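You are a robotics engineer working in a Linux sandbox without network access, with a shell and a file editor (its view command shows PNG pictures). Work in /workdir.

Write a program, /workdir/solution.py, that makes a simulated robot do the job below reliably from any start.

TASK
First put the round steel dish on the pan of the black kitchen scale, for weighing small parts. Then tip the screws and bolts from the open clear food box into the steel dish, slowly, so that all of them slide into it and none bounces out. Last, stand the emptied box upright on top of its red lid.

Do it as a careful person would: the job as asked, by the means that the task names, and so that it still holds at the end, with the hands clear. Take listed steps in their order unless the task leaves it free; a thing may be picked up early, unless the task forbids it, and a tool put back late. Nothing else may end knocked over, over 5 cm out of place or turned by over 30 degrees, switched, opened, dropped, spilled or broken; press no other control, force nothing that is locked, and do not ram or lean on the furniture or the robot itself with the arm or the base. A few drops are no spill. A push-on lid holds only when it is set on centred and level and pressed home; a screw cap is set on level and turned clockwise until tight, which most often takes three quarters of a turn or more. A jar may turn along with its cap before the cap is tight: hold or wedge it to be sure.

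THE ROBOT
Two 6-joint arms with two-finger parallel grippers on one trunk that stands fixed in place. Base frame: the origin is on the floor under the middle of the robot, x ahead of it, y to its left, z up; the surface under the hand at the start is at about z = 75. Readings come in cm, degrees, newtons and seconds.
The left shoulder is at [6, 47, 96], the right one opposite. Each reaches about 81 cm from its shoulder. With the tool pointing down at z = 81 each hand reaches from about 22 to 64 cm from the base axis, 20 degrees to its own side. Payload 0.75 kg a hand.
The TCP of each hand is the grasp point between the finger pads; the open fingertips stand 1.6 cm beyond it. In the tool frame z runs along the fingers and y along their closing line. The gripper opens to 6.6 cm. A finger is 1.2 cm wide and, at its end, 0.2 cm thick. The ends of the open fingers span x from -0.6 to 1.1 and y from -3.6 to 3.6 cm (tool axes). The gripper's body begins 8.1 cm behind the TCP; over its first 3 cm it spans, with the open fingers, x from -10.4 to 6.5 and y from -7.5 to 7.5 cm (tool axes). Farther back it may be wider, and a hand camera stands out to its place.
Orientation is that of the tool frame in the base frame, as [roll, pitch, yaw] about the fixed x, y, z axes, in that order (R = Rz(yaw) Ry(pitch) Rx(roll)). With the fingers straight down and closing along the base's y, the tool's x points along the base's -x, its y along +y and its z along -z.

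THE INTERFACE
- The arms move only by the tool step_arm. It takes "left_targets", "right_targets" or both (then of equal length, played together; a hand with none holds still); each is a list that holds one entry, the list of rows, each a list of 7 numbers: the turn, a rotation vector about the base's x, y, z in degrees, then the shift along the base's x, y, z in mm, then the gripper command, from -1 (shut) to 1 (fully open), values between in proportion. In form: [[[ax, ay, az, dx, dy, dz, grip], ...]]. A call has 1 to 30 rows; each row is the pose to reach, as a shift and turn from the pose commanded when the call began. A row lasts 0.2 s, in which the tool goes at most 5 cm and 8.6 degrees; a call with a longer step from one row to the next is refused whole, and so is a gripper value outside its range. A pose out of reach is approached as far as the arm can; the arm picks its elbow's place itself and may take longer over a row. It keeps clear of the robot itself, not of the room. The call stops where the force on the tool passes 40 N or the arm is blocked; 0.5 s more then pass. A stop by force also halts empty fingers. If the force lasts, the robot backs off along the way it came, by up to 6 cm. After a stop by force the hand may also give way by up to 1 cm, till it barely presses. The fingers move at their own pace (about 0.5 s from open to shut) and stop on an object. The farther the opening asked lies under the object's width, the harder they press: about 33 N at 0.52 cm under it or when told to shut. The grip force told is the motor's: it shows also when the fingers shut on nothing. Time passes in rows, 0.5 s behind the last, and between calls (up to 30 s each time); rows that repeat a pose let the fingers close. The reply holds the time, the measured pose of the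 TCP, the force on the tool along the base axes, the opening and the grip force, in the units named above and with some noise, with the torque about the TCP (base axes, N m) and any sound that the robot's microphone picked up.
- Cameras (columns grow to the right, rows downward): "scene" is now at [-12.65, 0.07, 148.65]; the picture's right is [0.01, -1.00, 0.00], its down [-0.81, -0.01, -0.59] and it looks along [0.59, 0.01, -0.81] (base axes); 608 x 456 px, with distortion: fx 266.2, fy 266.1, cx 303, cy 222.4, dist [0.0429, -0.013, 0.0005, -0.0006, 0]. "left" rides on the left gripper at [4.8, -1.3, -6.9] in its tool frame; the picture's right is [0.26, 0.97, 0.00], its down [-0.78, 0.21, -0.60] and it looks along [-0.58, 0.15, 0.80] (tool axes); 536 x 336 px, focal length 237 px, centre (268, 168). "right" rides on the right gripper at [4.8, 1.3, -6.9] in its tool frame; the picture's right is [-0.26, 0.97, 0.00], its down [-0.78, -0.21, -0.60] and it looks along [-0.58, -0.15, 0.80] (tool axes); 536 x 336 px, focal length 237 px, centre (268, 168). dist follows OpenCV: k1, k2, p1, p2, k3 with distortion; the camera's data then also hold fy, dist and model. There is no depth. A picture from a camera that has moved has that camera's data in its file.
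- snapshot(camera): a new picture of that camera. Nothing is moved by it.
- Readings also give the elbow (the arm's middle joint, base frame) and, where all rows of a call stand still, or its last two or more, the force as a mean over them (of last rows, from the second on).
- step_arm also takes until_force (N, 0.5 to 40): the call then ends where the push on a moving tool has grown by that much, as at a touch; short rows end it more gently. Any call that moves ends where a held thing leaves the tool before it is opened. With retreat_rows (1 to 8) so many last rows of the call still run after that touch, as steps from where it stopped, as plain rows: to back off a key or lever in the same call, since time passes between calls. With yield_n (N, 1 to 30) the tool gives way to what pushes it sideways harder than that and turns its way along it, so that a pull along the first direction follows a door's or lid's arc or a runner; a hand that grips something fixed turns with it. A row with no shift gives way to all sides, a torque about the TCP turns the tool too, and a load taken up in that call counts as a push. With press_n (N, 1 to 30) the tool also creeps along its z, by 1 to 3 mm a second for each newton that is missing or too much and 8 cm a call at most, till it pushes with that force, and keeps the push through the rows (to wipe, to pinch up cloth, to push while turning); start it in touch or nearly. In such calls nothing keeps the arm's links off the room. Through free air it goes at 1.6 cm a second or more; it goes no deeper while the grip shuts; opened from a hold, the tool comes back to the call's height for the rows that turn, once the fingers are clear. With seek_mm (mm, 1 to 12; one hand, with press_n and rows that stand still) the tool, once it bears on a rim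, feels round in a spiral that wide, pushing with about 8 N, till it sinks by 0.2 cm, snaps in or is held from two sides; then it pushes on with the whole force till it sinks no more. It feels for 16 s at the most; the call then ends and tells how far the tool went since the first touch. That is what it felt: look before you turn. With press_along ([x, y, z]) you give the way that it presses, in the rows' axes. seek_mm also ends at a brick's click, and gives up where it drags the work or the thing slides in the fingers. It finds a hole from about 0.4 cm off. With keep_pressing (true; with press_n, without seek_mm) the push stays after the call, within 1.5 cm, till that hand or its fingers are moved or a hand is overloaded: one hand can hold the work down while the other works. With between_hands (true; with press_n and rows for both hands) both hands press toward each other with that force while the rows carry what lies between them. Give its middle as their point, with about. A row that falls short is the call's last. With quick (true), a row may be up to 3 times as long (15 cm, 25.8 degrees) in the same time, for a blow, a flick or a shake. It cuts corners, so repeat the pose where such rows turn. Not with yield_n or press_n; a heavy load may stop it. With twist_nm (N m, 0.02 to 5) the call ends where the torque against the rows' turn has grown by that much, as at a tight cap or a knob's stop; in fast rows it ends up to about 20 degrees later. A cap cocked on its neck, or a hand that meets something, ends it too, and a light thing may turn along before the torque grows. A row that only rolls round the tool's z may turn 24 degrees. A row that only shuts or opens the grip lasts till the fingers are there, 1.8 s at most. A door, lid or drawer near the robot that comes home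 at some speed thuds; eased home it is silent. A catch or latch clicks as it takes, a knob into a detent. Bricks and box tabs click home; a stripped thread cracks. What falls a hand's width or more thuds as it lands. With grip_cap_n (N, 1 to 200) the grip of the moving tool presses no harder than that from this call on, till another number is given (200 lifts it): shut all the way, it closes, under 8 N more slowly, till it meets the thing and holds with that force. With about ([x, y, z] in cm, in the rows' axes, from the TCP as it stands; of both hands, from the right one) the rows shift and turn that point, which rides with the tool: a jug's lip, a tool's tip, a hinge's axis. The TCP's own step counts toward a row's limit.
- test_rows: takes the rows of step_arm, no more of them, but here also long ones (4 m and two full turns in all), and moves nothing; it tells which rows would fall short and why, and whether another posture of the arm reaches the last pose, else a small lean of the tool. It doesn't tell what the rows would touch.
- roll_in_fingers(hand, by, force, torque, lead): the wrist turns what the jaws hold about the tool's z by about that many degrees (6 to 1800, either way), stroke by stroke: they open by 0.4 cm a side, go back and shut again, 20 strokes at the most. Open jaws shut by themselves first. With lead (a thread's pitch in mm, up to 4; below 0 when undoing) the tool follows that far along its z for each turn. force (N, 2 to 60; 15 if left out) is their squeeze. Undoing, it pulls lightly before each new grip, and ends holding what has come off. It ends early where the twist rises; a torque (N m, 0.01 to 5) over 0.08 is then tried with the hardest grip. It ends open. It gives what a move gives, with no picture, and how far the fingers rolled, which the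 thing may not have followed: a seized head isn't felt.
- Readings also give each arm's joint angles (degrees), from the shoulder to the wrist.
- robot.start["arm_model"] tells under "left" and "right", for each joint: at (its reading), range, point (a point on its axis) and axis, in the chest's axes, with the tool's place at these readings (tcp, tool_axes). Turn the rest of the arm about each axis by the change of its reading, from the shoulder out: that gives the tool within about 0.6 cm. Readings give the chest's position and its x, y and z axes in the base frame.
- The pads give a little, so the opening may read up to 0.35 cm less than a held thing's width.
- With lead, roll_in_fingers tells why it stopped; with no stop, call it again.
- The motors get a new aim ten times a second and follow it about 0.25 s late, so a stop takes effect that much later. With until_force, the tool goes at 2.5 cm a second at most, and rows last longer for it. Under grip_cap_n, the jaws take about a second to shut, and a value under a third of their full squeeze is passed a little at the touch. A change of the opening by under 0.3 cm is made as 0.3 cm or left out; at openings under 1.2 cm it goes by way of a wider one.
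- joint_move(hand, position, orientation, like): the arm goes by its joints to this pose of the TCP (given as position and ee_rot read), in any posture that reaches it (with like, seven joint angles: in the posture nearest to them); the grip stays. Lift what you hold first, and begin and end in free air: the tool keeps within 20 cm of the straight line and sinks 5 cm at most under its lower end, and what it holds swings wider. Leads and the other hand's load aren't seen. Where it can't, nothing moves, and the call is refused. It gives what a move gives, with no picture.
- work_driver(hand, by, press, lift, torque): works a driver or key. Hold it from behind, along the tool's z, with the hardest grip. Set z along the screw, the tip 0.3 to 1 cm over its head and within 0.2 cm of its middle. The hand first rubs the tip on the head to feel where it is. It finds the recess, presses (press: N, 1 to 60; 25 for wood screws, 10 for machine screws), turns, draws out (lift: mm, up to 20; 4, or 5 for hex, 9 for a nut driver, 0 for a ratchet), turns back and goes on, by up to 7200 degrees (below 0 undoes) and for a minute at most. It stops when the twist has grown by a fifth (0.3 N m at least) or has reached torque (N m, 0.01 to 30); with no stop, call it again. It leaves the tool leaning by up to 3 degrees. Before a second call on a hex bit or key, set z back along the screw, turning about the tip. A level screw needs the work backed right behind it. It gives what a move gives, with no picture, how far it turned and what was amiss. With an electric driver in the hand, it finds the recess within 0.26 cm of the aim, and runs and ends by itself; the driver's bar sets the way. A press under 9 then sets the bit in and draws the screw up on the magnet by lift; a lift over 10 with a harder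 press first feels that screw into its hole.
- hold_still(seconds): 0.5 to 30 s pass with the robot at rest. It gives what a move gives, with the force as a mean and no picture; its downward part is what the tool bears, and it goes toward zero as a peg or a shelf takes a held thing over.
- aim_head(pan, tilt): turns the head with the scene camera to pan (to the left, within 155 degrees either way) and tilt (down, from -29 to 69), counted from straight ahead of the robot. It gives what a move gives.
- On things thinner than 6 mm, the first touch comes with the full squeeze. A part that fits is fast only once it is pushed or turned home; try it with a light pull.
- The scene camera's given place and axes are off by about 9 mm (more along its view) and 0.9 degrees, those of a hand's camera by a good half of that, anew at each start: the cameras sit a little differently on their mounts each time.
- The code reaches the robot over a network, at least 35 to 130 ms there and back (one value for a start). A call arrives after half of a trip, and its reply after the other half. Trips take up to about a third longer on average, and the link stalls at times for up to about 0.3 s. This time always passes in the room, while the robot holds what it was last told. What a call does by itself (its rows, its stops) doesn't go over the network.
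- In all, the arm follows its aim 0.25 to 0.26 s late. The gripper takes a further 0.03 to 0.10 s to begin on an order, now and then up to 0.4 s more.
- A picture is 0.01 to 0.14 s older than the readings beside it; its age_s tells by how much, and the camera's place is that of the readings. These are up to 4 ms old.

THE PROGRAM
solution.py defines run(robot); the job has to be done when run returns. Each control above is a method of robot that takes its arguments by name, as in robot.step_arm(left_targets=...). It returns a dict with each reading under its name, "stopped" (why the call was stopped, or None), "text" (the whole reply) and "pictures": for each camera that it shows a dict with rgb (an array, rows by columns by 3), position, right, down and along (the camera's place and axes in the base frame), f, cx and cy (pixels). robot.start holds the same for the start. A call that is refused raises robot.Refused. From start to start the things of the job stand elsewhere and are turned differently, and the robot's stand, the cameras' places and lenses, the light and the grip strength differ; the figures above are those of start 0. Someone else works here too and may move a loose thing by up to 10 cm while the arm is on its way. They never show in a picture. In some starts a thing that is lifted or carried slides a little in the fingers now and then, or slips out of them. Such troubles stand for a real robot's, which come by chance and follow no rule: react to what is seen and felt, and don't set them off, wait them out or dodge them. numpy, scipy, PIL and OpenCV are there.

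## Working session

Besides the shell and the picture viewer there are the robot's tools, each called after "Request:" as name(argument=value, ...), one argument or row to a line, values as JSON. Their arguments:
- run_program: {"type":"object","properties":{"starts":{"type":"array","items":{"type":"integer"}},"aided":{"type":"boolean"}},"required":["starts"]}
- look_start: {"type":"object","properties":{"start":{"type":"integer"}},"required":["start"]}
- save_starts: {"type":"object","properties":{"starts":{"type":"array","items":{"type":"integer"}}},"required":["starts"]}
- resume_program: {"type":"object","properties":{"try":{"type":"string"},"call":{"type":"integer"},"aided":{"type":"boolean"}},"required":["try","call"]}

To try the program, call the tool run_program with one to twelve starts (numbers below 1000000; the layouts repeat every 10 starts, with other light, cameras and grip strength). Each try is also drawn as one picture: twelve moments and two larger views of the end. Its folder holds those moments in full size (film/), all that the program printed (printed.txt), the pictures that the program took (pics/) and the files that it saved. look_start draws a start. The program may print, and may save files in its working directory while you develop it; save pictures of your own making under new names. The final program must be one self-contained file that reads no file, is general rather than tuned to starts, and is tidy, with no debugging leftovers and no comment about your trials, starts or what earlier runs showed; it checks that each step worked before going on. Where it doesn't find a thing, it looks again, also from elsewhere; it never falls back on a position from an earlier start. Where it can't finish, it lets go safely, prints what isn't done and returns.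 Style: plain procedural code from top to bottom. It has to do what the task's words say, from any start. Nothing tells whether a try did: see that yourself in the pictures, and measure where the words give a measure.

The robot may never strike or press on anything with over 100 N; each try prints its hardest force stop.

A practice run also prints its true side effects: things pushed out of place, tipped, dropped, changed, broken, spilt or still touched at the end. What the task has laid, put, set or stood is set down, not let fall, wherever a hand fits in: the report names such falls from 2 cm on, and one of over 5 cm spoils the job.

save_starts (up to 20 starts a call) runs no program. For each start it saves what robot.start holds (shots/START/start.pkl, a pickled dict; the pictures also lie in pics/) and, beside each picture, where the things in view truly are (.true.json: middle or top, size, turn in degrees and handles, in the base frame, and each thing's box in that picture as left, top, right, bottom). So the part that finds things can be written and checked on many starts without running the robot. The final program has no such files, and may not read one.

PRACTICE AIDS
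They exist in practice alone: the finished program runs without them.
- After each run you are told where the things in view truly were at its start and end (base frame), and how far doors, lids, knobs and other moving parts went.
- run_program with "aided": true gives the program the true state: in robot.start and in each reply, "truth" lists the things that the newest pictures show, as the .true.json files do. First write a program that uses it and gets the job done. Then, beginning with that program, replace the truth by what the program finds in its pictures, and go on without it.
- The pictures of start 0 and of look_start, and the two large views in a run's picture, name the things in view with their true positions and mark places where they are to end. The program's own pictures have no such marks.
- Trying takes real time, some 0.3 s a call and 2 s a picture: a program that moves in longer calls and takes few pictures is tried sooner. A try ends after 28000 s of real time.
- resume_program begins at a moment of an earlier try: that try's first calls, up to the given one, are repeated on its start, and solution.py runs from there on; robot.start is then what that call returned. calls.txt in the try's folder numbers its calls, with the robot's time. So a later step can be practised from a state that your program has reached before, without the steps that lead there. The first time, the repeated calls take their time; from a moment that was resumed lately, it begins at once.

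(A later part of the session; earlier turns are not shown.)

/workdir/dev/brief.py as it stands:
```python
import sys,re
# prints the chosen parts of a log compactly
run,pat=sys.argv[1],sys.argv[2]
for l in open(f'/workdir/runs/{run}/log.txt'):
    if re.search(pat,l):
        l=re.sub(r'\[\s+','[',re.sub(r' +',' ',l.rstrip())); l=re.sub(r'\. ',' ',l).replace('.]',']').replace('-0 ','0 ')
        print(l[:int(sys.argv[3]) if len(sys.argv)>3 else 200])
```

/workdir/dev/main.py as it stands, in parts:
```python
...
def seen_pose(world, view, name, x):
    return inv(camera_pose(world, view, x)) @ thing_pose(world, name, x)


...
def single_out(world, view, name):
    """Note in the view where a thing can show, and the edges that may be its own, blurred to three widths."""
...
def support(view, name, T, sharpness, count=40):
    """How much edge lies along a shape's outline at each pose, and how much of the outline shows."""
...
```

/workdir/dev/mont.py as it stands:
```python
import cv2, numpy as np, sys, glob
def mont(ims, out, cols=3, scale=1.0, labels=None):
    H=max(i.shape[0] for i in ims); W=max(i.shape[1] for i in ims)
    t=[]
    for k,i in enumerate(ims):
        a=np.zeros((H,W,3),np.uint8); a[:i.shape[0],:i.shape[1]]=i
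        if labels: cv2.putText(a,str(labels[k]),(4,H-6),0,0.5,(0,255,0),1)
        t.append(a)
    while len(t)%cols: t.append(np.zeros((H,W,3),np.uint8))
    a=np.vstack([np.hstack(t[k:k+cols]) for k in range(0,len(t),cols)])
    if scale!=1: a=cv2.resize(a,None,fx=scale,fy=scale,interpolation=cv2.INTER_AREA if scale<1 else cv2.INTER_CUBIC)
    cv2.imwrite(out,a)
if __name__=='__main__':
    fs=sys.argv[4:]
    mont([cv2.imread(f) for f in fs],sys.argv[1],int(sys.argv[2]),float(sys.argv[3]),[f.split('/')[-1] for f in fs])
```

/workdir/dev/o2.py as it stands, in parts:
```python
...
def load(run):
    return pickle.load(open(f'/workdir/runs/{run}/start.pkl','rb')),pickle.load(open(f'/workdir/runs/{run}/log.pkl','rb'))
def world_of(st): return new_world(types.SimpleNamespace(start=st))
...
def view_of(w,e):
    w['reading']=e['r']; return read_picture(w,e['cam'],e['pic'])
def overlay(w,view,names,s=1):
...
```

Request:
run_program(
  starts=[40,41,42,43,44,45,46,47,48,49],
  aided=true,
)

```text
start 40: the program ran to its end; ended at 398 s after 256 calls; force stops 0; side effects: none; picture: runs/015_start40/film.png
truly, at the start (base frame, cm): steel parts dish middle [36.4, -27.5, 77.1], turned -144.0 degrees; kitchen scale pan top [41.8, -1.0, 76.8], turned -90.0 degrees; food box middle [38.0, 18.0, 78.0], turned 0.0 degrees; steel bolt middle [38.3, 19.2, 75.6], turned -90.0 degrees; brass bolt middle [35.2, 19.2, 75.6], turned -90.0 degrees; nylon wing screw middle [41.0, 18.0, 75.7], turned -90.0 degrees; nylon wing screw middle [32.6, 17.1, 75.7], turned -90.0 degrees; lid middle [57.0, 19.9, 76.3], turned -90.0 degrees; kitchen scale middle [40.0, -1.0, 75.9], turned -90.0 degrees; kitchen scale tare button middle [31.4, -6.5, 76.9],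 slid to -0.0 (shut 0.0, open 0.2); pliers middle [55.8, -21.7, 75.8], turned -118.0 degrees; foam repair panel middle [55.0, -43.5, 75.8], turned -76.0 degrees; servo tester knob middle [73.0, -19.2, 78.6], turned to -120.0 degrees (shut -120.0, open 120.0)
truly, at the end (base frame, cm): steel parts dish middle [41.4, -0.8, 78.9], turned -148.0 degrees; kitchen scale pan top [41.8, -1.0, 76.8], turned -90.0 degrees; food box middle [57.2, 19.8, 80.1], turned -90.0 degrees; steel bolt middle [42.7, 3.6, 78.4], turned 28.0 degrees; brass bolt middle [38.6, 1.2, 78.5], turned 33.0 degrees; nylon wing screw middle [43.8, 3.8, 78.5], turned 52.0 degrees; nylon wing screw middle [44.1, 0.6, 78.5], turned 55.0 degrees; lid middle [57.0, 19.9, 76.3], turned -90.0 degrees; foam repair panel middle [55.0, -43.5, 75.8], turned -76.0 degrees; kitchen scale tare button middle [31.4, -6.5, 76.9], slid to -0.0 (shut 0.0, open 0.2)
truly, parts that move: kitchen scale tare button slides from 0 (shut) to 2 (open) mm: -0 at the start, -0 to -0 on the way, -0 at the end; servo tester knob turns from -120 (shut) to 120 (open) degrees: -120 at the start, -120 to -120 on the way, -120 at the end; servo tester power button slides from 0 (shut) to 2 (open) mm: -0 at the start, -0 to -0 on the way, -0 at the end; servo arm turns from -60 (shut) to 60 (open) degrees: -60 at the start, -60 to -60 on the way, -60 at the end; compartment box lid turns from 0 (shut) to 181 (open) degrees: 181 at the start, 181 to 181 on the way, 181 at the end
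scenario box_tilt(4)
FAULT drop box [33.3 13.3 84.7]
Setback: the held thing left the tool (injected)
Setback: the box does not stay in one place
Done.

start 41: the program ran to its end; ended at 683 s after 413 calls; force stops 0; side effects: food box tipped; food box was dropped, not set down; picture: runs/015_start41/film.png
truly, at the start (base frame, cm): steel parts dish middle [33.8, -27.7, 77.1], turned 20.0 degrees; kitchen scale pan top [41.8, -1.0, 76.8], turned -90.0 degrees; food box middle [38.0, 18.0, 78.0], turned 0.0 degrees; steel bolt middle [38.3, 19.2, 75.6], turned -90.0 degrees; brass bolt middle [35.2, 19.2, 75.6], turned -90.0 degrees; nylon wing screw middle [41.0, 18.0, 75.7], turned -90.0 degrees; nylon wing screw middle [32.6, 17.1, 75.7], turned -90.0 degrees; lid middle [57.0, 19.9, 76.3], turned -90.0 degrees; kitchen scale tare button middle [31.4, -6.5, 76.9], slid to -0.0 (shut 0.0, open 0.2); kitchen scale middle [40.0, -1.0, 75.9], turned -90.0 degrees; pliers middle [55.8, -21.7, 75.8], turned -118.0 degrees
truly, at the end (base frame, cm): steel parts dish middle [41.9, -1.0, 78.9], turned 25.0 degrees; kitchen scale pan top [41.8, -1.0, 76.8], turned -90.0 degrees; food box middle [32.9, 13.5, 79.1], turned 20.0 degrees; steel bolt middle [36.5, 14.3, 76.0], turned -163.0 degrees; brass bolt middle [33.3, 12.1, 75.6], turned -82.0 degrees; nylon wing screw middle [36.4, 13.0, 75.6], turned 114.0 degrees; lid middle [57.0, 19.9, 76.3], turned -90.0 degrees; foam repair panel middle [55.0, -43.5, 75.8], turned -76.0 degrees; kitchen scale tare button middle [31.4, -6.5, 76.9], slid to -0.0 (shut 0.0, open 0.2)
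truly, parts that move: kitchen scale tare button slides from 0 (shut) to 2 (open) mm: -0 at the start, -0 to -0 on the way, -0 at the end; servo tester knob turns from -120 (shut) to 120 (open) degrees: -120 at the start, -120 to -120 on the way, -120 at the end; servo tester power button slides from 0 (shut) to 2 (open) mm: -0 at the start, -0 to -0 on the way, -0 at the end; servo arm turns from -60 (shut) to 60 (open) degrees: -60 at the start, -60 to -60 on the way, -60 at the end; compartment box lid turns from 0 (shut) to 181 (open) degrees: 181 at the start, 181 to 181 on the way, 181 at the end; rudder turns from 0 (shut) to 25 (open) degrees: 0 at the start, 0 to 0 on the way, 0 at the end; elevator turns from 0 (shut) to 25 (open) degrees: -0 at the start, -0 to -0 on the way, -0 at the end; tail wheel turns from 0 (shut) to 360 (open) degrees: -0 at the start, -0 to -0 on the way, -0 at the end
scenario box_tilt(10)
FAULT drop box [34.1  8.2 85.8]
Setback: the held thing left the tool (injected)
Setback: the box does not stay in one place
Setback: the fingers missed the wall of the box
Setback: the box does not stay in one place
Setback: the box does not stay in one place
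Setback: the box does not stay in one place
Not done: the box was not seen empty; the box is not on its lid

start 42: the program ran to its end; ended at 594 s after 372 calls; force stops 0; side effects: food box is still touched; picture: runs/015_start42/film.png
truly, at the start (base frame, cm): steel parts dish middle [35.2, -29.0, 77.1], turned 86.0 degrees; kitchen scale pan top [36.8, 4.0, 76.8], turned -90.0 degrees; food box middle [33.0, 23.0, 78.0], turned 0.0 degrees; steel bolt middle [33.3, 24.2, 75.6], turned -90.0 degrees; brass bolt middle [30.2, 24.2, 75.6], turned -90.0 degrees; nylon wing screw middle [36.0, 23.0, 75.7], turned -90.0 degrees; nylon wing screw middle [27.6, 22.1, 75.7], turned -90.0 degrees; lid middle [52.0, 24.9, 76.3], turned -90.0 degrees; kitchen scale middle [35.0, 4.0, 75.9], turned -90.0 degrees; kitchen scale tare button middle [26.4, -1.5, 76.9], slid to -0.0 (shut 0.0, open 0.2); pliers middle [50.8, -16.7, 75.8], turned -118.0 degrees
truly, at the end (base frame, cm): steel parts dish middle [36.6, 4.3, 78.9], turned 89.0 degrees; kitchen scale pan top [36.8, 4.0, 76.8], turned -90.0 degrees; food box middle [26.0, 8.7, 82.0], turned 8.0 degrees; lid middle [52.0, 24.9, 76.3], turned -90.0 degrees; foam repair panel middle [50.0, -38.5, 75.8], turned -76.0 degrees; cross screwdriver middle [60.5, 60.6, 75.7], turned 120.0 degrees
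truly, parts that move: kitchen scale tare button slides from 0 (shut) to 2 (open) mm: -0 at the start, -0 to -0 on the way, -0 at the end; servo tester knob turns from -120 (shut) to 120 (open) degrees: -120 at the start, -120 to -120 on the way, -120 at the end; servo tester power button slides from 0 (shut) to 2 (open) mm: -0 at the start, -0 to -0 on the way, -0 at the end; servo arm turns from -60 (shut) to 60 (open) degrees: -60 at the start, -60 to -60 on the way, -60 at the end; charger mode button slides from 0 (shut) to 2 (open) mm: -0 at the start, -0 to -0 on the way, -0 at the end; rudder turns from 0 (shut) to 25 (open) degrees: 0 at the start, 0 to 0 on the way, 0 at the end; elevator turns from 0 (shut) to 25 (open) degrees: -0 at the start, -0 to -0 on the way, -0 at the end; compartment box lid turns from 0 (shut) to 181 (open) degrees: 181 at the start, 181 to 181 on the way, 181 at the end
scenario box_tilt(25)
Setback: the box does not stay in one place
FAULT drop box [28.5  8.1 86.5]
Setback: the held thing left the tool (injected)
Setback: the box does not stay in one place
Setback: the fingers missed the wall of the box
Setback: the box does not stay in one place
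Setback: the box does not stay in one place
Not done: the box was not seen empty; the box is not on its lid

start 43: the program ran to its end; ended at 519 s after 322 calls; force stops 0; side effects: none; picture: runs/015_start43/film.png
truly, at the start (base frame, cm): steel parts dish middle [25.6, -19.9, 77.1], turned -93.0 degrees; kitchen scale pan top [36.8, 9.0, 76.8], turned -90.0 degrees; food box middle [33.0, 28.0, 78.0], turned 0.0 degrees; steel bolt middle [33.3, 29.2, 75.6], turned -90.0 degrees; brass bolt middle [30.2, 29.2, 75.6], turned -90.0 degrees; nylon wing screw middle [36.0, 28.0, 75.7], turned -90.0 degrees; lid middle [52.0, 29.9, 76.3], turned -90.0 degrees; kitchen scale middle [35.0, 9.0, 75.9], turned -90.0 degrees; kitchen scale tare button middle [26.4, 3.5, 76.9], slid to -0.0 (shut 0.0, open 0.2); pliers middle [50.8, -11.7, 75.8], turned -118.0 degrees
truly, at the end (base frame, cm): steel parts dish middle [36.8, 9.3, 78.9], turned -97.0 degrees; kitchen scale pan top [36.8, 9.0, 76.8], turned -90.0 degrees; food box middle [52.1, 29.9, 80.2], turned -93.0 degrees; lid middle [52.0, 29.9, 76.3], turned -90.0 degrees; foam repair panel middle [50.0, -33.5, 75.8], turned -76.0 degrees; kitchen scale middle [35.0, 9.0, 75.9], turned -90.0 degrees; cleaning rag middle [51.7, -56.8, 75.3], its own corners [[43.9, -44.7, 75.3], [39.6, -63.9, 75.3], [58.9, -68.3, 75.4], [63.3, -49.1, 75.3]], 100% lying open
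truly, parts that move: kitchen scale tare button slides from 0 (shut) to 2 (open) mm: -0 at the start, -0 to -0 on the way, -0 at the end; servo tester power button slides from 0 (shut) to 2 (open) mm: -0 at the start, -0 to -0 on the way, -0 at the end; servo tester knob turns from -120 (shut) to 120 (open) degrees: -120 at the start, -120 to -120 on the way, -120 at the end; servo arm turns from -60 (shut) to 60 (open) degrees: -60 at the start, -60 to -60 on the way, -60 at the end; rudder turns from 0 (shut) to 25 (open) degrees: 0 at the start, 0 to 0 on the way, 0 at the end; elevator turns from 0 (shut) to 25 (open) degrees: -0 at the start, -0 to -0 on the way, -0 at the end; compartment box lid turns from 0 (shut) to 181 (open) degrees: 181 at the start, 181 to 181 on the way, 181 at the end
scenario box_back(30)
Setback: the box does not stay in one place
FAULT drop box [29.4 23.5 85.7]
Setback: the held thing left the tool (injected)
Done.

start 44: the program ran to its end; ended at 372 s after 235 calls; force stops 0; side effects: none; picture: runs/015_start44/film.png
truly, at the start (base frame, cm): steel parts dish middle [37.8, -21.3, 77.1], turned -121.0 degrees; kitchen scale pan top [41.8, -1.0, 76.8], turned -90.0 degrees; food box middle [38.0, 18.0, 78.0], turned 0.0 degrees; steel bolt middle [38.3, 19.2, 75.6], turned -90.0 degrees; brass bolt middle [35.2, 19.2, 75.6], turned -90.0 degrees; nylon wing screw middle [41.0, 18.0, 75.7], turned -90.0 degrees; nylon wing screw middle [32.6, 17.1, 75.7], turned -90.0 degrees; lid middle [57.0, 19.9, 76.3], turned -90.0 degrees; kitchen scale tare button middle [31.4, -6.5, 76.9], slid to -0.0 (shut 0.0, open 0.2); kitchen scale middle [40.0, -1.0, 75.9], turned -90.0 degrees; pliers middle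 [55.8, -21.7, 75.8], turned -118.0 degrees
truly, at the end (base frame, cm): steel parts dish middle [41.9, -1.1, 78.9], turned -127.0 degrees; kitchen scale pan top [41.8, -1.0, 76.8], turned -90.0 degrees; food box middle [57.0, 20.0, 80.1], turned -90.0 degrees; lid middle [56.8, 20.1, 76.3], turned -88.0 degrees; foam repair panel middle [55.0, -43.5, 75.8], turned -76.0 degrees; kitchen scale tare button middle [31.4, -6.5, 76.9], slid to -0.0 (shut 0.0, open 0.2)
truly, parts that move: kitchen scale tare button slides from 0 (shut) to 2 (open) mm: -0 at the start, -0 to -0 on the way, -0 at the end; servo tester knob turns from -120 (shut) to 120 (open) degrees: -120 at the start, -120 to -120 on the way, -120 at the end; servo tester power button slides from 0 (shut) to 2 (open) mm: -0 at the start, -0 to -0 on the way, -0 at the end; servo arm turns from -60 (shut) to 60 (open) degrees: -60 at the start, -60 to -60 on the way, -60 at the end; compartment box lid turns from 0 (shut) to 181 (open) degrees: 181 at the start, 181 to 181 on the way, 181 at the end
scenario box_to_lid(7)
FAULT drop box [51.1 20.4 79.7]
Setback: the held thing left the tool (injected)
Done.

start 45: the program ran to its end; ended at 400 s after 256 calls; force stops 0; side effects: none; picture: runs/015_start45/film.png
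truly, at the start (base frame, cm): steel parts dish middle [32.2, -20.5, 77.1], turned -62.0 degrees; kitchen scale pan top [36.8, 4.0, 76.8], turned -90.0 degrees; food box middle [33.0, 23.0, 78.0], turned 0.0 degrees; steel bolt middle [33.3, 24.2, 75.6], turned -90.0 degrees; brass bolt middle [30.2, 24.2, 75.6], turned -90.0 degrees; nylon wing screw middle [36.0, 23.0, 75.7], turned -90.0 degrees; nylon wing screw middle [27.6, 22.1, 75.7], turned -90.0 degrees; lid middle [52.0, 24.9, 76.3], turned -90.0 degrees; kitchen scale tare button middle [26.4, -1.5, 76.9], slid to -0.0 (shut 0.0, open 0.2); kitchen scale middle [35.0, 4.0, 75.9], turned -90.0 degrees; pliers middle [50.8, -16.7, 75.8], turned -118.0 degrees
truly, at the end (base frame, cm): steel parts dish middle [36.3, 4.4, 78.9], turned -52.0 degrees; kitchen scale pan top [36.8, 4.0, 76.8], turned -90.0 degrees; food box middle [52.3, 24.8, 80.0], turned -92.0 degrees; lid middle [52.2, 24.9, 76.3], turned -91.0 degrees; foam repair panel middle [50.0, -38.5, 75.8], turned -76.0 degrees
truly, parts that move: kitchen scale tare button slides from 0 (shut) to 2 (open) mm: -0 at the start, -0 to -0 on the way, -0 at the end; servo tester knob turns from -120 (shut) to 120 (open) degrees: -120 at the start, -120 to -120 on the way, -120 at the end; servo tester power button slides from 0 (shut) to 2 (open) mm: -0 at the start, -0 to -0 on the way, -0 at the end; servo arm turns from -60 (shut) to 60 (open) degrees: -60 at the start, -60 to -60 on the way, -60 at the end; right box catch turns from 0 (shut) to 80 (open) degrees: 80 at the start, 80 to 80 on the way, 80 at the end; compartment box lid turns from 0 (shut) to 181 (open) degrees: 181 at the start, 181 to 181 on the way, 181 at the end
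scenario box_to_lid(3)
Setback: the box does not stay in one place
FAULT drop box [52.4 25.1 79.9]
Setback: the held thing left the tool (injected)
Done.

start 46: the program ran to its end; ended at 353 s after 216 calls; force stops 0; side effects: none; picture: runs/015_start46/film.png
truly, at the start (base frame, cm): steel parts dish middle [33.6, -28.5, 77.1], turned 33.0 degrees; kitchen scale pan top [41.8, -1.0, 76.8], turned -90.0 degrees; food box middle [38.0, 18.0, 78.0], turned 0.0 degrees; steel bolt middle [38.3, 19.2, 75.6], turned -90.0 degrees; brass bolt middle [35.2, 19.2, 75.6], turned -90.0 degrees; nylon wing screw middle [41.0, 18.0, 75.7], turned -90.0 degrees; nylon wing screw middle [32.6, 17.1, 75.7], turned -90.0 degrees; lid middle [57.0, 19.9, 76.3], turned -90.0 degrees; kitchen scale middle [40.0, -1.0, 75.9], turned -90.0 degrees; kitchen scale tare button middle [31.4, -6.5, 76.9], slid to -0.0 (shut 0.0, open 0.2); pliers middle [55.8, -21.7, 75.8], turned -118.0 degrees
truly, at the end (base frame, cm): steel parts dish middle [41.5, -0.9, 78.9], turned 44.0 degrees; kitchen scale pan top [41.8, -1.0, 76.8], turned -90.0 degrees; food box middle [57.1, 19.7, 80.1], turned -92.0 degrees; steel bolt middle [40.4, 2.2, 78.5], turned -111.0 degrees; brass bolt middle [42.7, 3.7, 78.5], turned 36.0 degrees; nylon wing screw middle [44.7, 1.7, 78.5], turned 95.0 degrees; nylon wing screw middle [39.1, 0.2, 78.5], turned -110.0 degrees; lid middle [57.1, 19.9, 76.3], turned -90.0 degrees; foam repair panel middle [55.0, -43.5, 75.8], turned -76.0 degrees; kitchen scale tare button middle [31.4, -6.5, 76.9], slid to -0.0 (shut 0.0, open 0.2)
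truly, parts that move: kitchen scale tare button slides from 0 (shut) to 2 (open) mm: -0 at the start, -0 to -0 on the way, -0 at the end; servo tester knob turns from -120 (shut) to 120 (open) degrees: -120 at the start, -120 to -120 on the way, -120 at the end; servo tester power button slides from 0 (shut) to 2 (open) mm: -0 at the start, -0 to -0 on the way, -0 at the end; servo arm turns from -60 (shut) to 60 (open) degrees: -60 at the start, -60 to -60 on the way, -60 at the end; compartment box lid turns from 0 (shut) to 181 (open) degrees: 181 at the start, 181 to 181 on the way, 181 at the end
scenario dish_at(15)
FAULT drop dish [ 42.  -16.1  79.3]
Setback: the held thing left the tool (injected)
Done.

start 47: the program ran to its end; ended at 330 s after 214 calls; force stops 0; side effects: none; picture: runs/015_start47/film.png
truly, at the start (base frame, cm): steel parts dish middle [38.0, -27.2, 77.1], turned -119.0 degrees; kitchen scale pan top [41.8, -1.0, 76.8], turned -90.0 degrees; food box middle [38.0, 18.0, 78.0], turned 0.0 degrees; steel bolt middle [38.3, 19.2, 75.6], turned -90.0 degrees; brass bolt middle [35.2, 19.2, 75.6], turned -90.0 degrees; nylon wing screw middle [41.0, 18.0, 75.7], turned -90.0 degrees; nylon wing screw middle [32.6, 17.1, 75.7], turned -90.0 degrees; lid middle [57.0, 19.9, 76.3], turned -90.0 degrees; kitchen scale tare button middle [31.4, -6.5, 76.9], slid to -0.0 (shut 0.0, open 0.2); kitchen scale middle [40.0, -1.0, 75.9], turned -90.0 degrees; pliers middle [55.8, -21.7, 75.8], turned -118.0 degrees
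truly, at the end (base frame, cm): steel parts dish middle [41.7, -1.1, 78.9], turned -129.0 degrees; kitchen scale pan top [41.8, -1.0, 76.8], turned -90.0 degrees; food box middle [57.1, 19.7, 79.8], turned -90.0 degrees; steel bolt middle [41.0, 2.2, 78.5], turned -38.0 degrees; brass bolt middle [44.0, 3.7, 79.2], turned -125.0 degrees; nylon wing screw middle [36.8, -0.5, 78.5], turned -13.0 degrees; nylon wing screw middle [41.5, -1.9, 78.5], turned 116.0 degrees; lid middle [57.1, 19.9, 76.3], turned -90.0 degrees; foam repair panel middle [55.0, -43.5, 75.8], turned -76.0 degrees; kitchen scale tare button middle [31.4, -6.5, 76.9], slid to -0.0 (shut 0.0, open 0.2)
truly, parts that move: kitchen scale tare button slides from 0 (shut) to 2 (open) mm: -0 at the start, -0 to -0 on the way, -0 at the end; servo tester knob turns from -120 (shut) to 120 (open) degrees: -120 at the start, -120 to -120 on the way, -120 at the end; servo tester power button slides from 0 (shut) to 2 (open) mm: -0 at the start, -0 to -0 on the way, -0 at the end; servo arm turns from -60 (shut) to 60 (open) degrees: -60 at the start, -60 to -60 on the way, -60 at the end; compartment box lid turns from 0 (shut) to 181 (open) degrees: 181 at the start, 181 to 181 on the way, 181 at the end
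scenario dish_at(7)
FAULT drop dish [40.5 -7.  79.1]
Setback: the held thing left the tool (injected)
Done.

start 48: the program ran to its end; ended at 665 s after 423 calls; force stops 0; side effects: none; picture: runs/015_start48/film.png
truly, at the start (base frame, cm): steel parts dish middle [29.0, -30.3, 77.1], turned -134.0 degrees; kitchen scale pan top [36.8, 4.0, 76.8], turned -90.0 degrees; food box middle [33.0, 23.0, 78.0], turned 0.0 degrees; steel bolt middle [33.3, 24.2, 75.6], turned -90.0 degrees; brass bolt middle [30.2, 24.2, 75.6], turned -90.0 degrees; nylon wing screw middle [36.0, 23.0, 75.7], turned -90.0 degrees; nylon wing screw middle [27.6, 22.1, 75.7], turned -90.0 degrees; lid middle [52.0, 24.9, 76.3], turned -90.0 degrees; kitchen scale middle [35.0, 4.0, 75.9], turned -90.0 degrees; kitchen scale tare button middle [26.4, -1.5, 76.9], slid to -0.0 (shut 0.0, open 0.2); pliers middle [50.8, -16.7, 75.8], turned -118.0 degrees; foam repair panel middle [50.0, -38.5, 75.8], turned -76.0 degrees
truly, at the end (base frame, cm): steel parts dish middle [36.7, 4.4, 78.9], turned -128.0 degrees; kitchen scale pan top [36.8, 4.0, 76.8], turned -90.0 degrees; food box middle [52.6, 24.7, 80.1], turned -91.0 degrees; lid middle [52.1, 24.9, 76.3], turned -90.0 degrees; foam repair panel middle [50.0, -38.5, 75.8], turned -76.0 degrees
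truly, parts that move: kitchen scale tare button slides from 0 (shut) to 2 (open) mm: -0 at the start, -0 to -0 on the way, -0 at the end; right box catch turns from 0 (shut) to 80 (open) degrees: 80 at the start, 80 to 80 on the way, 80 at the end; servo tester knob turns from -120 (shut) to 120 (open) degrees: -120 at the start, -120 to -120 on the way, -120 at the end; servo arm turns from -60 (shut) to 60 (open) degrees: -60 at the start, -60 to -60 on the way, -60 at the end; servo tester power button slides from 0 (shut) to 2 (open) mm: -0 at the start, -0 to -0 on the way, -0 at the end; rudder turns from 0 (shut) to 25 (open) degrees: 0 at the start, 0 to 0 on the way, 0 at the end; elevator turns from 0 (shut) to 25 (open) degrees: -0 at the start, -0 to -0 on the way, -0 at the end; tail wheel turns from 0 (shut) to 360 (open) degrees: -0 at the start, -0 to -0 on the way, -0 at the end
scenario blind
FAULT blind ('survey', 'scale')
FAULT blind ('survey', 'lid')
FAULT blind ('survey', 'dish')
FAULT blind ('survey', 'box')
FAULT blind ('close_in', 'dish')
FAULT blind ('close_in', 'box')
Setback: the box does not stay in one place
Setback: the fingers missed the wall of the box
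Setback: the box does not stay in one place
FAULT blind ('set_on_seat', 'lid')
Setback: the lid is not where it was
Done.

start 49: the program ran to its end; ended at 402 s after 241 calls; force stops 0; side effects: none; picture: runs/015_start49/film.png
truly, at the start (base frame, cm): steel parts dish middle [28.9, -25.9, 77.1], turned -179.0 degrees; kitchen scale pan top [36.8, -1.0, 76.8], turned -90.0 degrees; food box middle [33.0, 18.0, 78.0], turned 0.0 degrees; steel bolt middle [33.3, 19.2, 75.6], turned -90.0 degrees; brass bolt middle [30.2, 19.2, 75.6], turned -90.0 degrees; nylon wing screw middle [36.0, 18.0, 75.7], turned -90.0 degrees; nylon wing screw middle [27.6, 17.1, 75.7], turned -90.0 degrees; lid middle [52.0, 19.9, 76.3], turned -90.0 degrees; kitchen scale middle [35.0, -1.0, 75.9], turned -90.0 degrees; kitchen scale tare button middle [26.4, -6.5, 76.9], slid to -0.0 (shut 0.0, open 0.2); pliers middle [50.8, -21.7, 75.8], turned -118.0 degrees
truly, at the end (base frame, cm): steel parts dish middle [36.4, -0.4, 78.9], turned -180.0 degrees; kitchen scale pan top [36.8, -1.0, 76.8], turned -90.0 degrees; food box middle [52.2, 19.7, 80.0], turned -90.0 degrees; steel bolt middle [37.8, 1.8, 78.5], turned -59.0 degrees; brass bolt middle [40.6, 2.1, 78.5], turned -61.0 degrees; nylon wing screw middle [38.6, 0.7, 78.5], turned -39.0 degrees; nylon wing screw middle [37.8, 4.2, 78.5], turned -144.0 degrees; lid middle [52.0, 20.0, 76.3], turned -90.0 degrees; foam repair panel middle [50.0, -43.5, 75.8], turned -76.0 degrees; cross screwdriver middle [60.5, 55.6, 75.7], turned 120.0 degrees; pliers middle [50.8, -21.7, 75.8], turned -118.0 degrees; kitchen scale tare button middle [26.4, -6.5, 76.9], slid to -0.0 (shut 0.0, open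 0.2)
truly, parts that move: kitchen scale tare button slides from 0 (shut) to 2 (open) mm: -0 at the start, -0 to -0 on the way, -0 at the end; servo tester power button slides from 0 (shut) to 2 (open) mm: -0 at the start, -0 to -0 on the way, -0 at the end; servo tester knob turns from -120 (shut) to 120 (open) degrees: -120 at the start, -120 to -120 on the way, -120 at the end; servo arm turns from -60 (shut) to 60 (open) degrees: -60 at the start, -60 to -60 on the way, -60 at the end; compartment box lid turns from 0 (shut) to 181 (open) degrees: 181 at the start, 181 to 181 on the way, 181 at the end
scenario shifted
FAULT shifted scale
FAULT shifted box
FAULT shifted lid
Done.
```

```bash
cd /workdir && for s in 42 43 45; do echo == $s; python dev/brief.py 015_start$s 'LOOK.*(survey|left pick)|locate.*box' 150 | sed -n '1,16p'; done
```

```text
== 42
#0 call 7 t11.7 LOOK scene survey
 locate True b33 b31 b45 | box [15.9 54.5 78 ] h-91 t0 ERR [-17.1 31.5 0 ] true t0 low 75.0
#12 call 84 t131.1 LOOK scene survey
 locate True b44 b45 b33 b32 b18 | box [13.6 54.9 78 ] h-90 t0 ERR [-19.4 31.9 0 ] true t0 low 75.0
#13 call 91 t144.7 LOOK left pick_up/close_in
 locate False b4 b14 | box [13.6 54.9 78 ] h-90 t0 ERR [-19.4 31.9 0 ] true t0 low 75.0
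#14 call 99 t157.0 LOOK left pick_up/close_in/seek/look_at
#15 call 102 t162.0 LOOK left pick_up/close_in/seek/look_at
 locate True b0 b0 b37 b49 b27 | box [47.3 24.9 78.6] h-92 t34 ERR [14.3 1.9 0.6] true t0 low 75.0
#16 call 109 t175.8 LOOK left pick_up/close_in
 locate True b11 b20 | box [40.9 27.4 79.2] h-90 t31 ERR [7.9 4.4 1.2] true t0 low 75.0
#17 call 114 t182.8 LOOK left pick_up/close_in
 locate True b14 b31 | box [48.9 26 77.9] h-86 t11 ERR [15.9 3 -0.1] true t0 low 75.0
#18 call 118 t188.1 LOOK left pick_up/close_in
 locate False b15 b19 | box [48.9 26 77.9] h-86 t11 ERR [15.9 3 -0.1] true t0 low 75.0
#19 call 126 t200.4 LOOK left pick_up/close_in/seek/look_at
== 43
#0 call 7 t11.4 LOOK scene survey
 locate True b28 b27 b39 | box [16.6 53.1 78 ] h-91 t0 ERR [-16.4 25.1 0 ] true t0 low 75.0
#12 call 81 t132.9 LOOK scene survey
 locate True b38 b41 b28 b28 b40 | box [14.2 55 78.1] h-90 t0 ERR [-18.8 27 0.1] true t0 low 75.0
#13 call 88 t146.9 LOOK left pick_up/close_in
 locate False b11 b11 | box [14.2 55 78.1] h-90 t0 ERR [-18.8 27 0.1] true t0 low 75.0
#14 call 96 t159.6 LOOK left pick_up/close_in/seek/look_at
#15 call 99 t164.6 LOOK left pick_up/close_in/seek/look_at
 locate True b0 b4 b36 b44 b22 | box [47.6 26.8 78.3] h-98 t34 ERR [14.6 -1.2 0.3] true t0 low 75.0
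#16 call 106 t178.4 LOOK left pick_up/close_in
 locate True b14 b23 | box [37.7 29.8 79.3] h-101 t20 ERR [4.7 1.8 1.3] true t0 low 75.0
#17 call 110 t183.8 LOOK left pick_up/close_in
 locate True b3 b23 | box [50.3 30.8 78 ] h-91 t0 ERR [17.3 2.8 0 ] true t0 low 75.0
#18 call 114 t189.0 LOOK left pick_up/close_in
 locate False b13 b15 | box [50.3 30.8 78 ] h-91 t0 ERR [17.3 2.8 0 ] true t0 low 75.0
#19 call 122 t201.5 LOOK left pick_up/close_in/seek/look_at
== 45
#0 call 6 t10.4 LOOK scene survey
 locate True b38 b37 b38 | box [34.4 23.2 78.8] h-2 t16 ERR [1.4 0.2 0.8] true t0 low 75.0
#12 call 79 t127.2 LOOK scene survey
 locate True b35 b37 b37 b37 b20 | box [32.9 23.4 77.5] h-2 t15 ERR [-0.1 0.4 -0.5] true t0 low 75.0
#13 call 83 t137.2 LOOK left pick_up/close_in
 locate True b10 b19 | box [44.5 28.6 78 ] h-26 t0 ERR [11.5 5.6 0 ] true t0 low 75.0
#14 call 87 t142.3 LOOK left pick_up/close_in
 locate True b3 b37 | box [59.1 29.7 79.8] h-27 t17 ERR [26.1 6.7 1.8] true t0 low 75.0
#15 call 92 t148.6 LOOK left pick_up/close_in
 locate True b5 b27 | box [72.2 26.8 79.5] h-28 t31 ERR [39.2 3.8 1.5] true t0 low 75.0
#16 call 97 t154.1 LOOK left pick_up/close_in
 locate False b11 b14 | box [72.2 26.8 79.5] h-28 t31 ERR [39.2 3.8 1.5] true t0 low 75.0
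#17 call 103 t164.1 LOOK left pick_up/close_in/seek/look_at
#18 call 106 t168.9 LOOK left pick_up/close_in/seek/look_at
 locate True b15 b17 b33 b29 b22 | box [33.4 23.4 78 ] h0 t0 ERR [0.4 0.4 0 ] true t0 low 75.0
#19 call 115 t182.9 LOOK scene survey
```

```bash
cd /workdir && cat > dev/v2.py <<'E'
import sys; sys.path.insert(0,'/workdir/dev')
from o2 import *
ims=[]
for run,i in (('015_start42',0),('015_start42',15),('015_start45',13),('015_start45',14),('015_start45',15),('013_start33',19)):
    st,L=load(run); w=world_of(st); e=L[i]; v=view_of(w,e); w.update(e['after'])
    single_out(w,v,'box')
    print(run,i,support(v,'box',seen_pose(w,v,'box',w['x']),2,120))
    im=overlay(w,v,['box']); im[~v['box']['free']]=im[~v['box']['free']]//2+np.uint8([60,0,0])
    ims.append(cv2.resize(im,(608,400)))
cv2.imwrite('/workdir/m.png',np.vstack([np.hstack(ims[:3]),np.hstack(ims[3:])]))
E
OMP_NUM_THREADS=1 python dev/v2.py
```

```text
015_start42 0 (np.float64(0.5796793538300942), np.float64(1.1083333333333334))
015_start42 15 (np.float64(0.8827669672860008), np.float64(1.7454438003327795))
015_start45 13 (np.float64(0.31102654673329083), np.float64(1.5515574588594367))
015_start45 14 (np.float64(0.692146060374765), np.float64(1.5518028391383174))
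015_start45 15 (np.float64(0.4338571837297466), np.float64(1.4336064252217977))
013_start33 19 (np.float64(0.5459718984627911), np.float64(1.5378044887022957))
```

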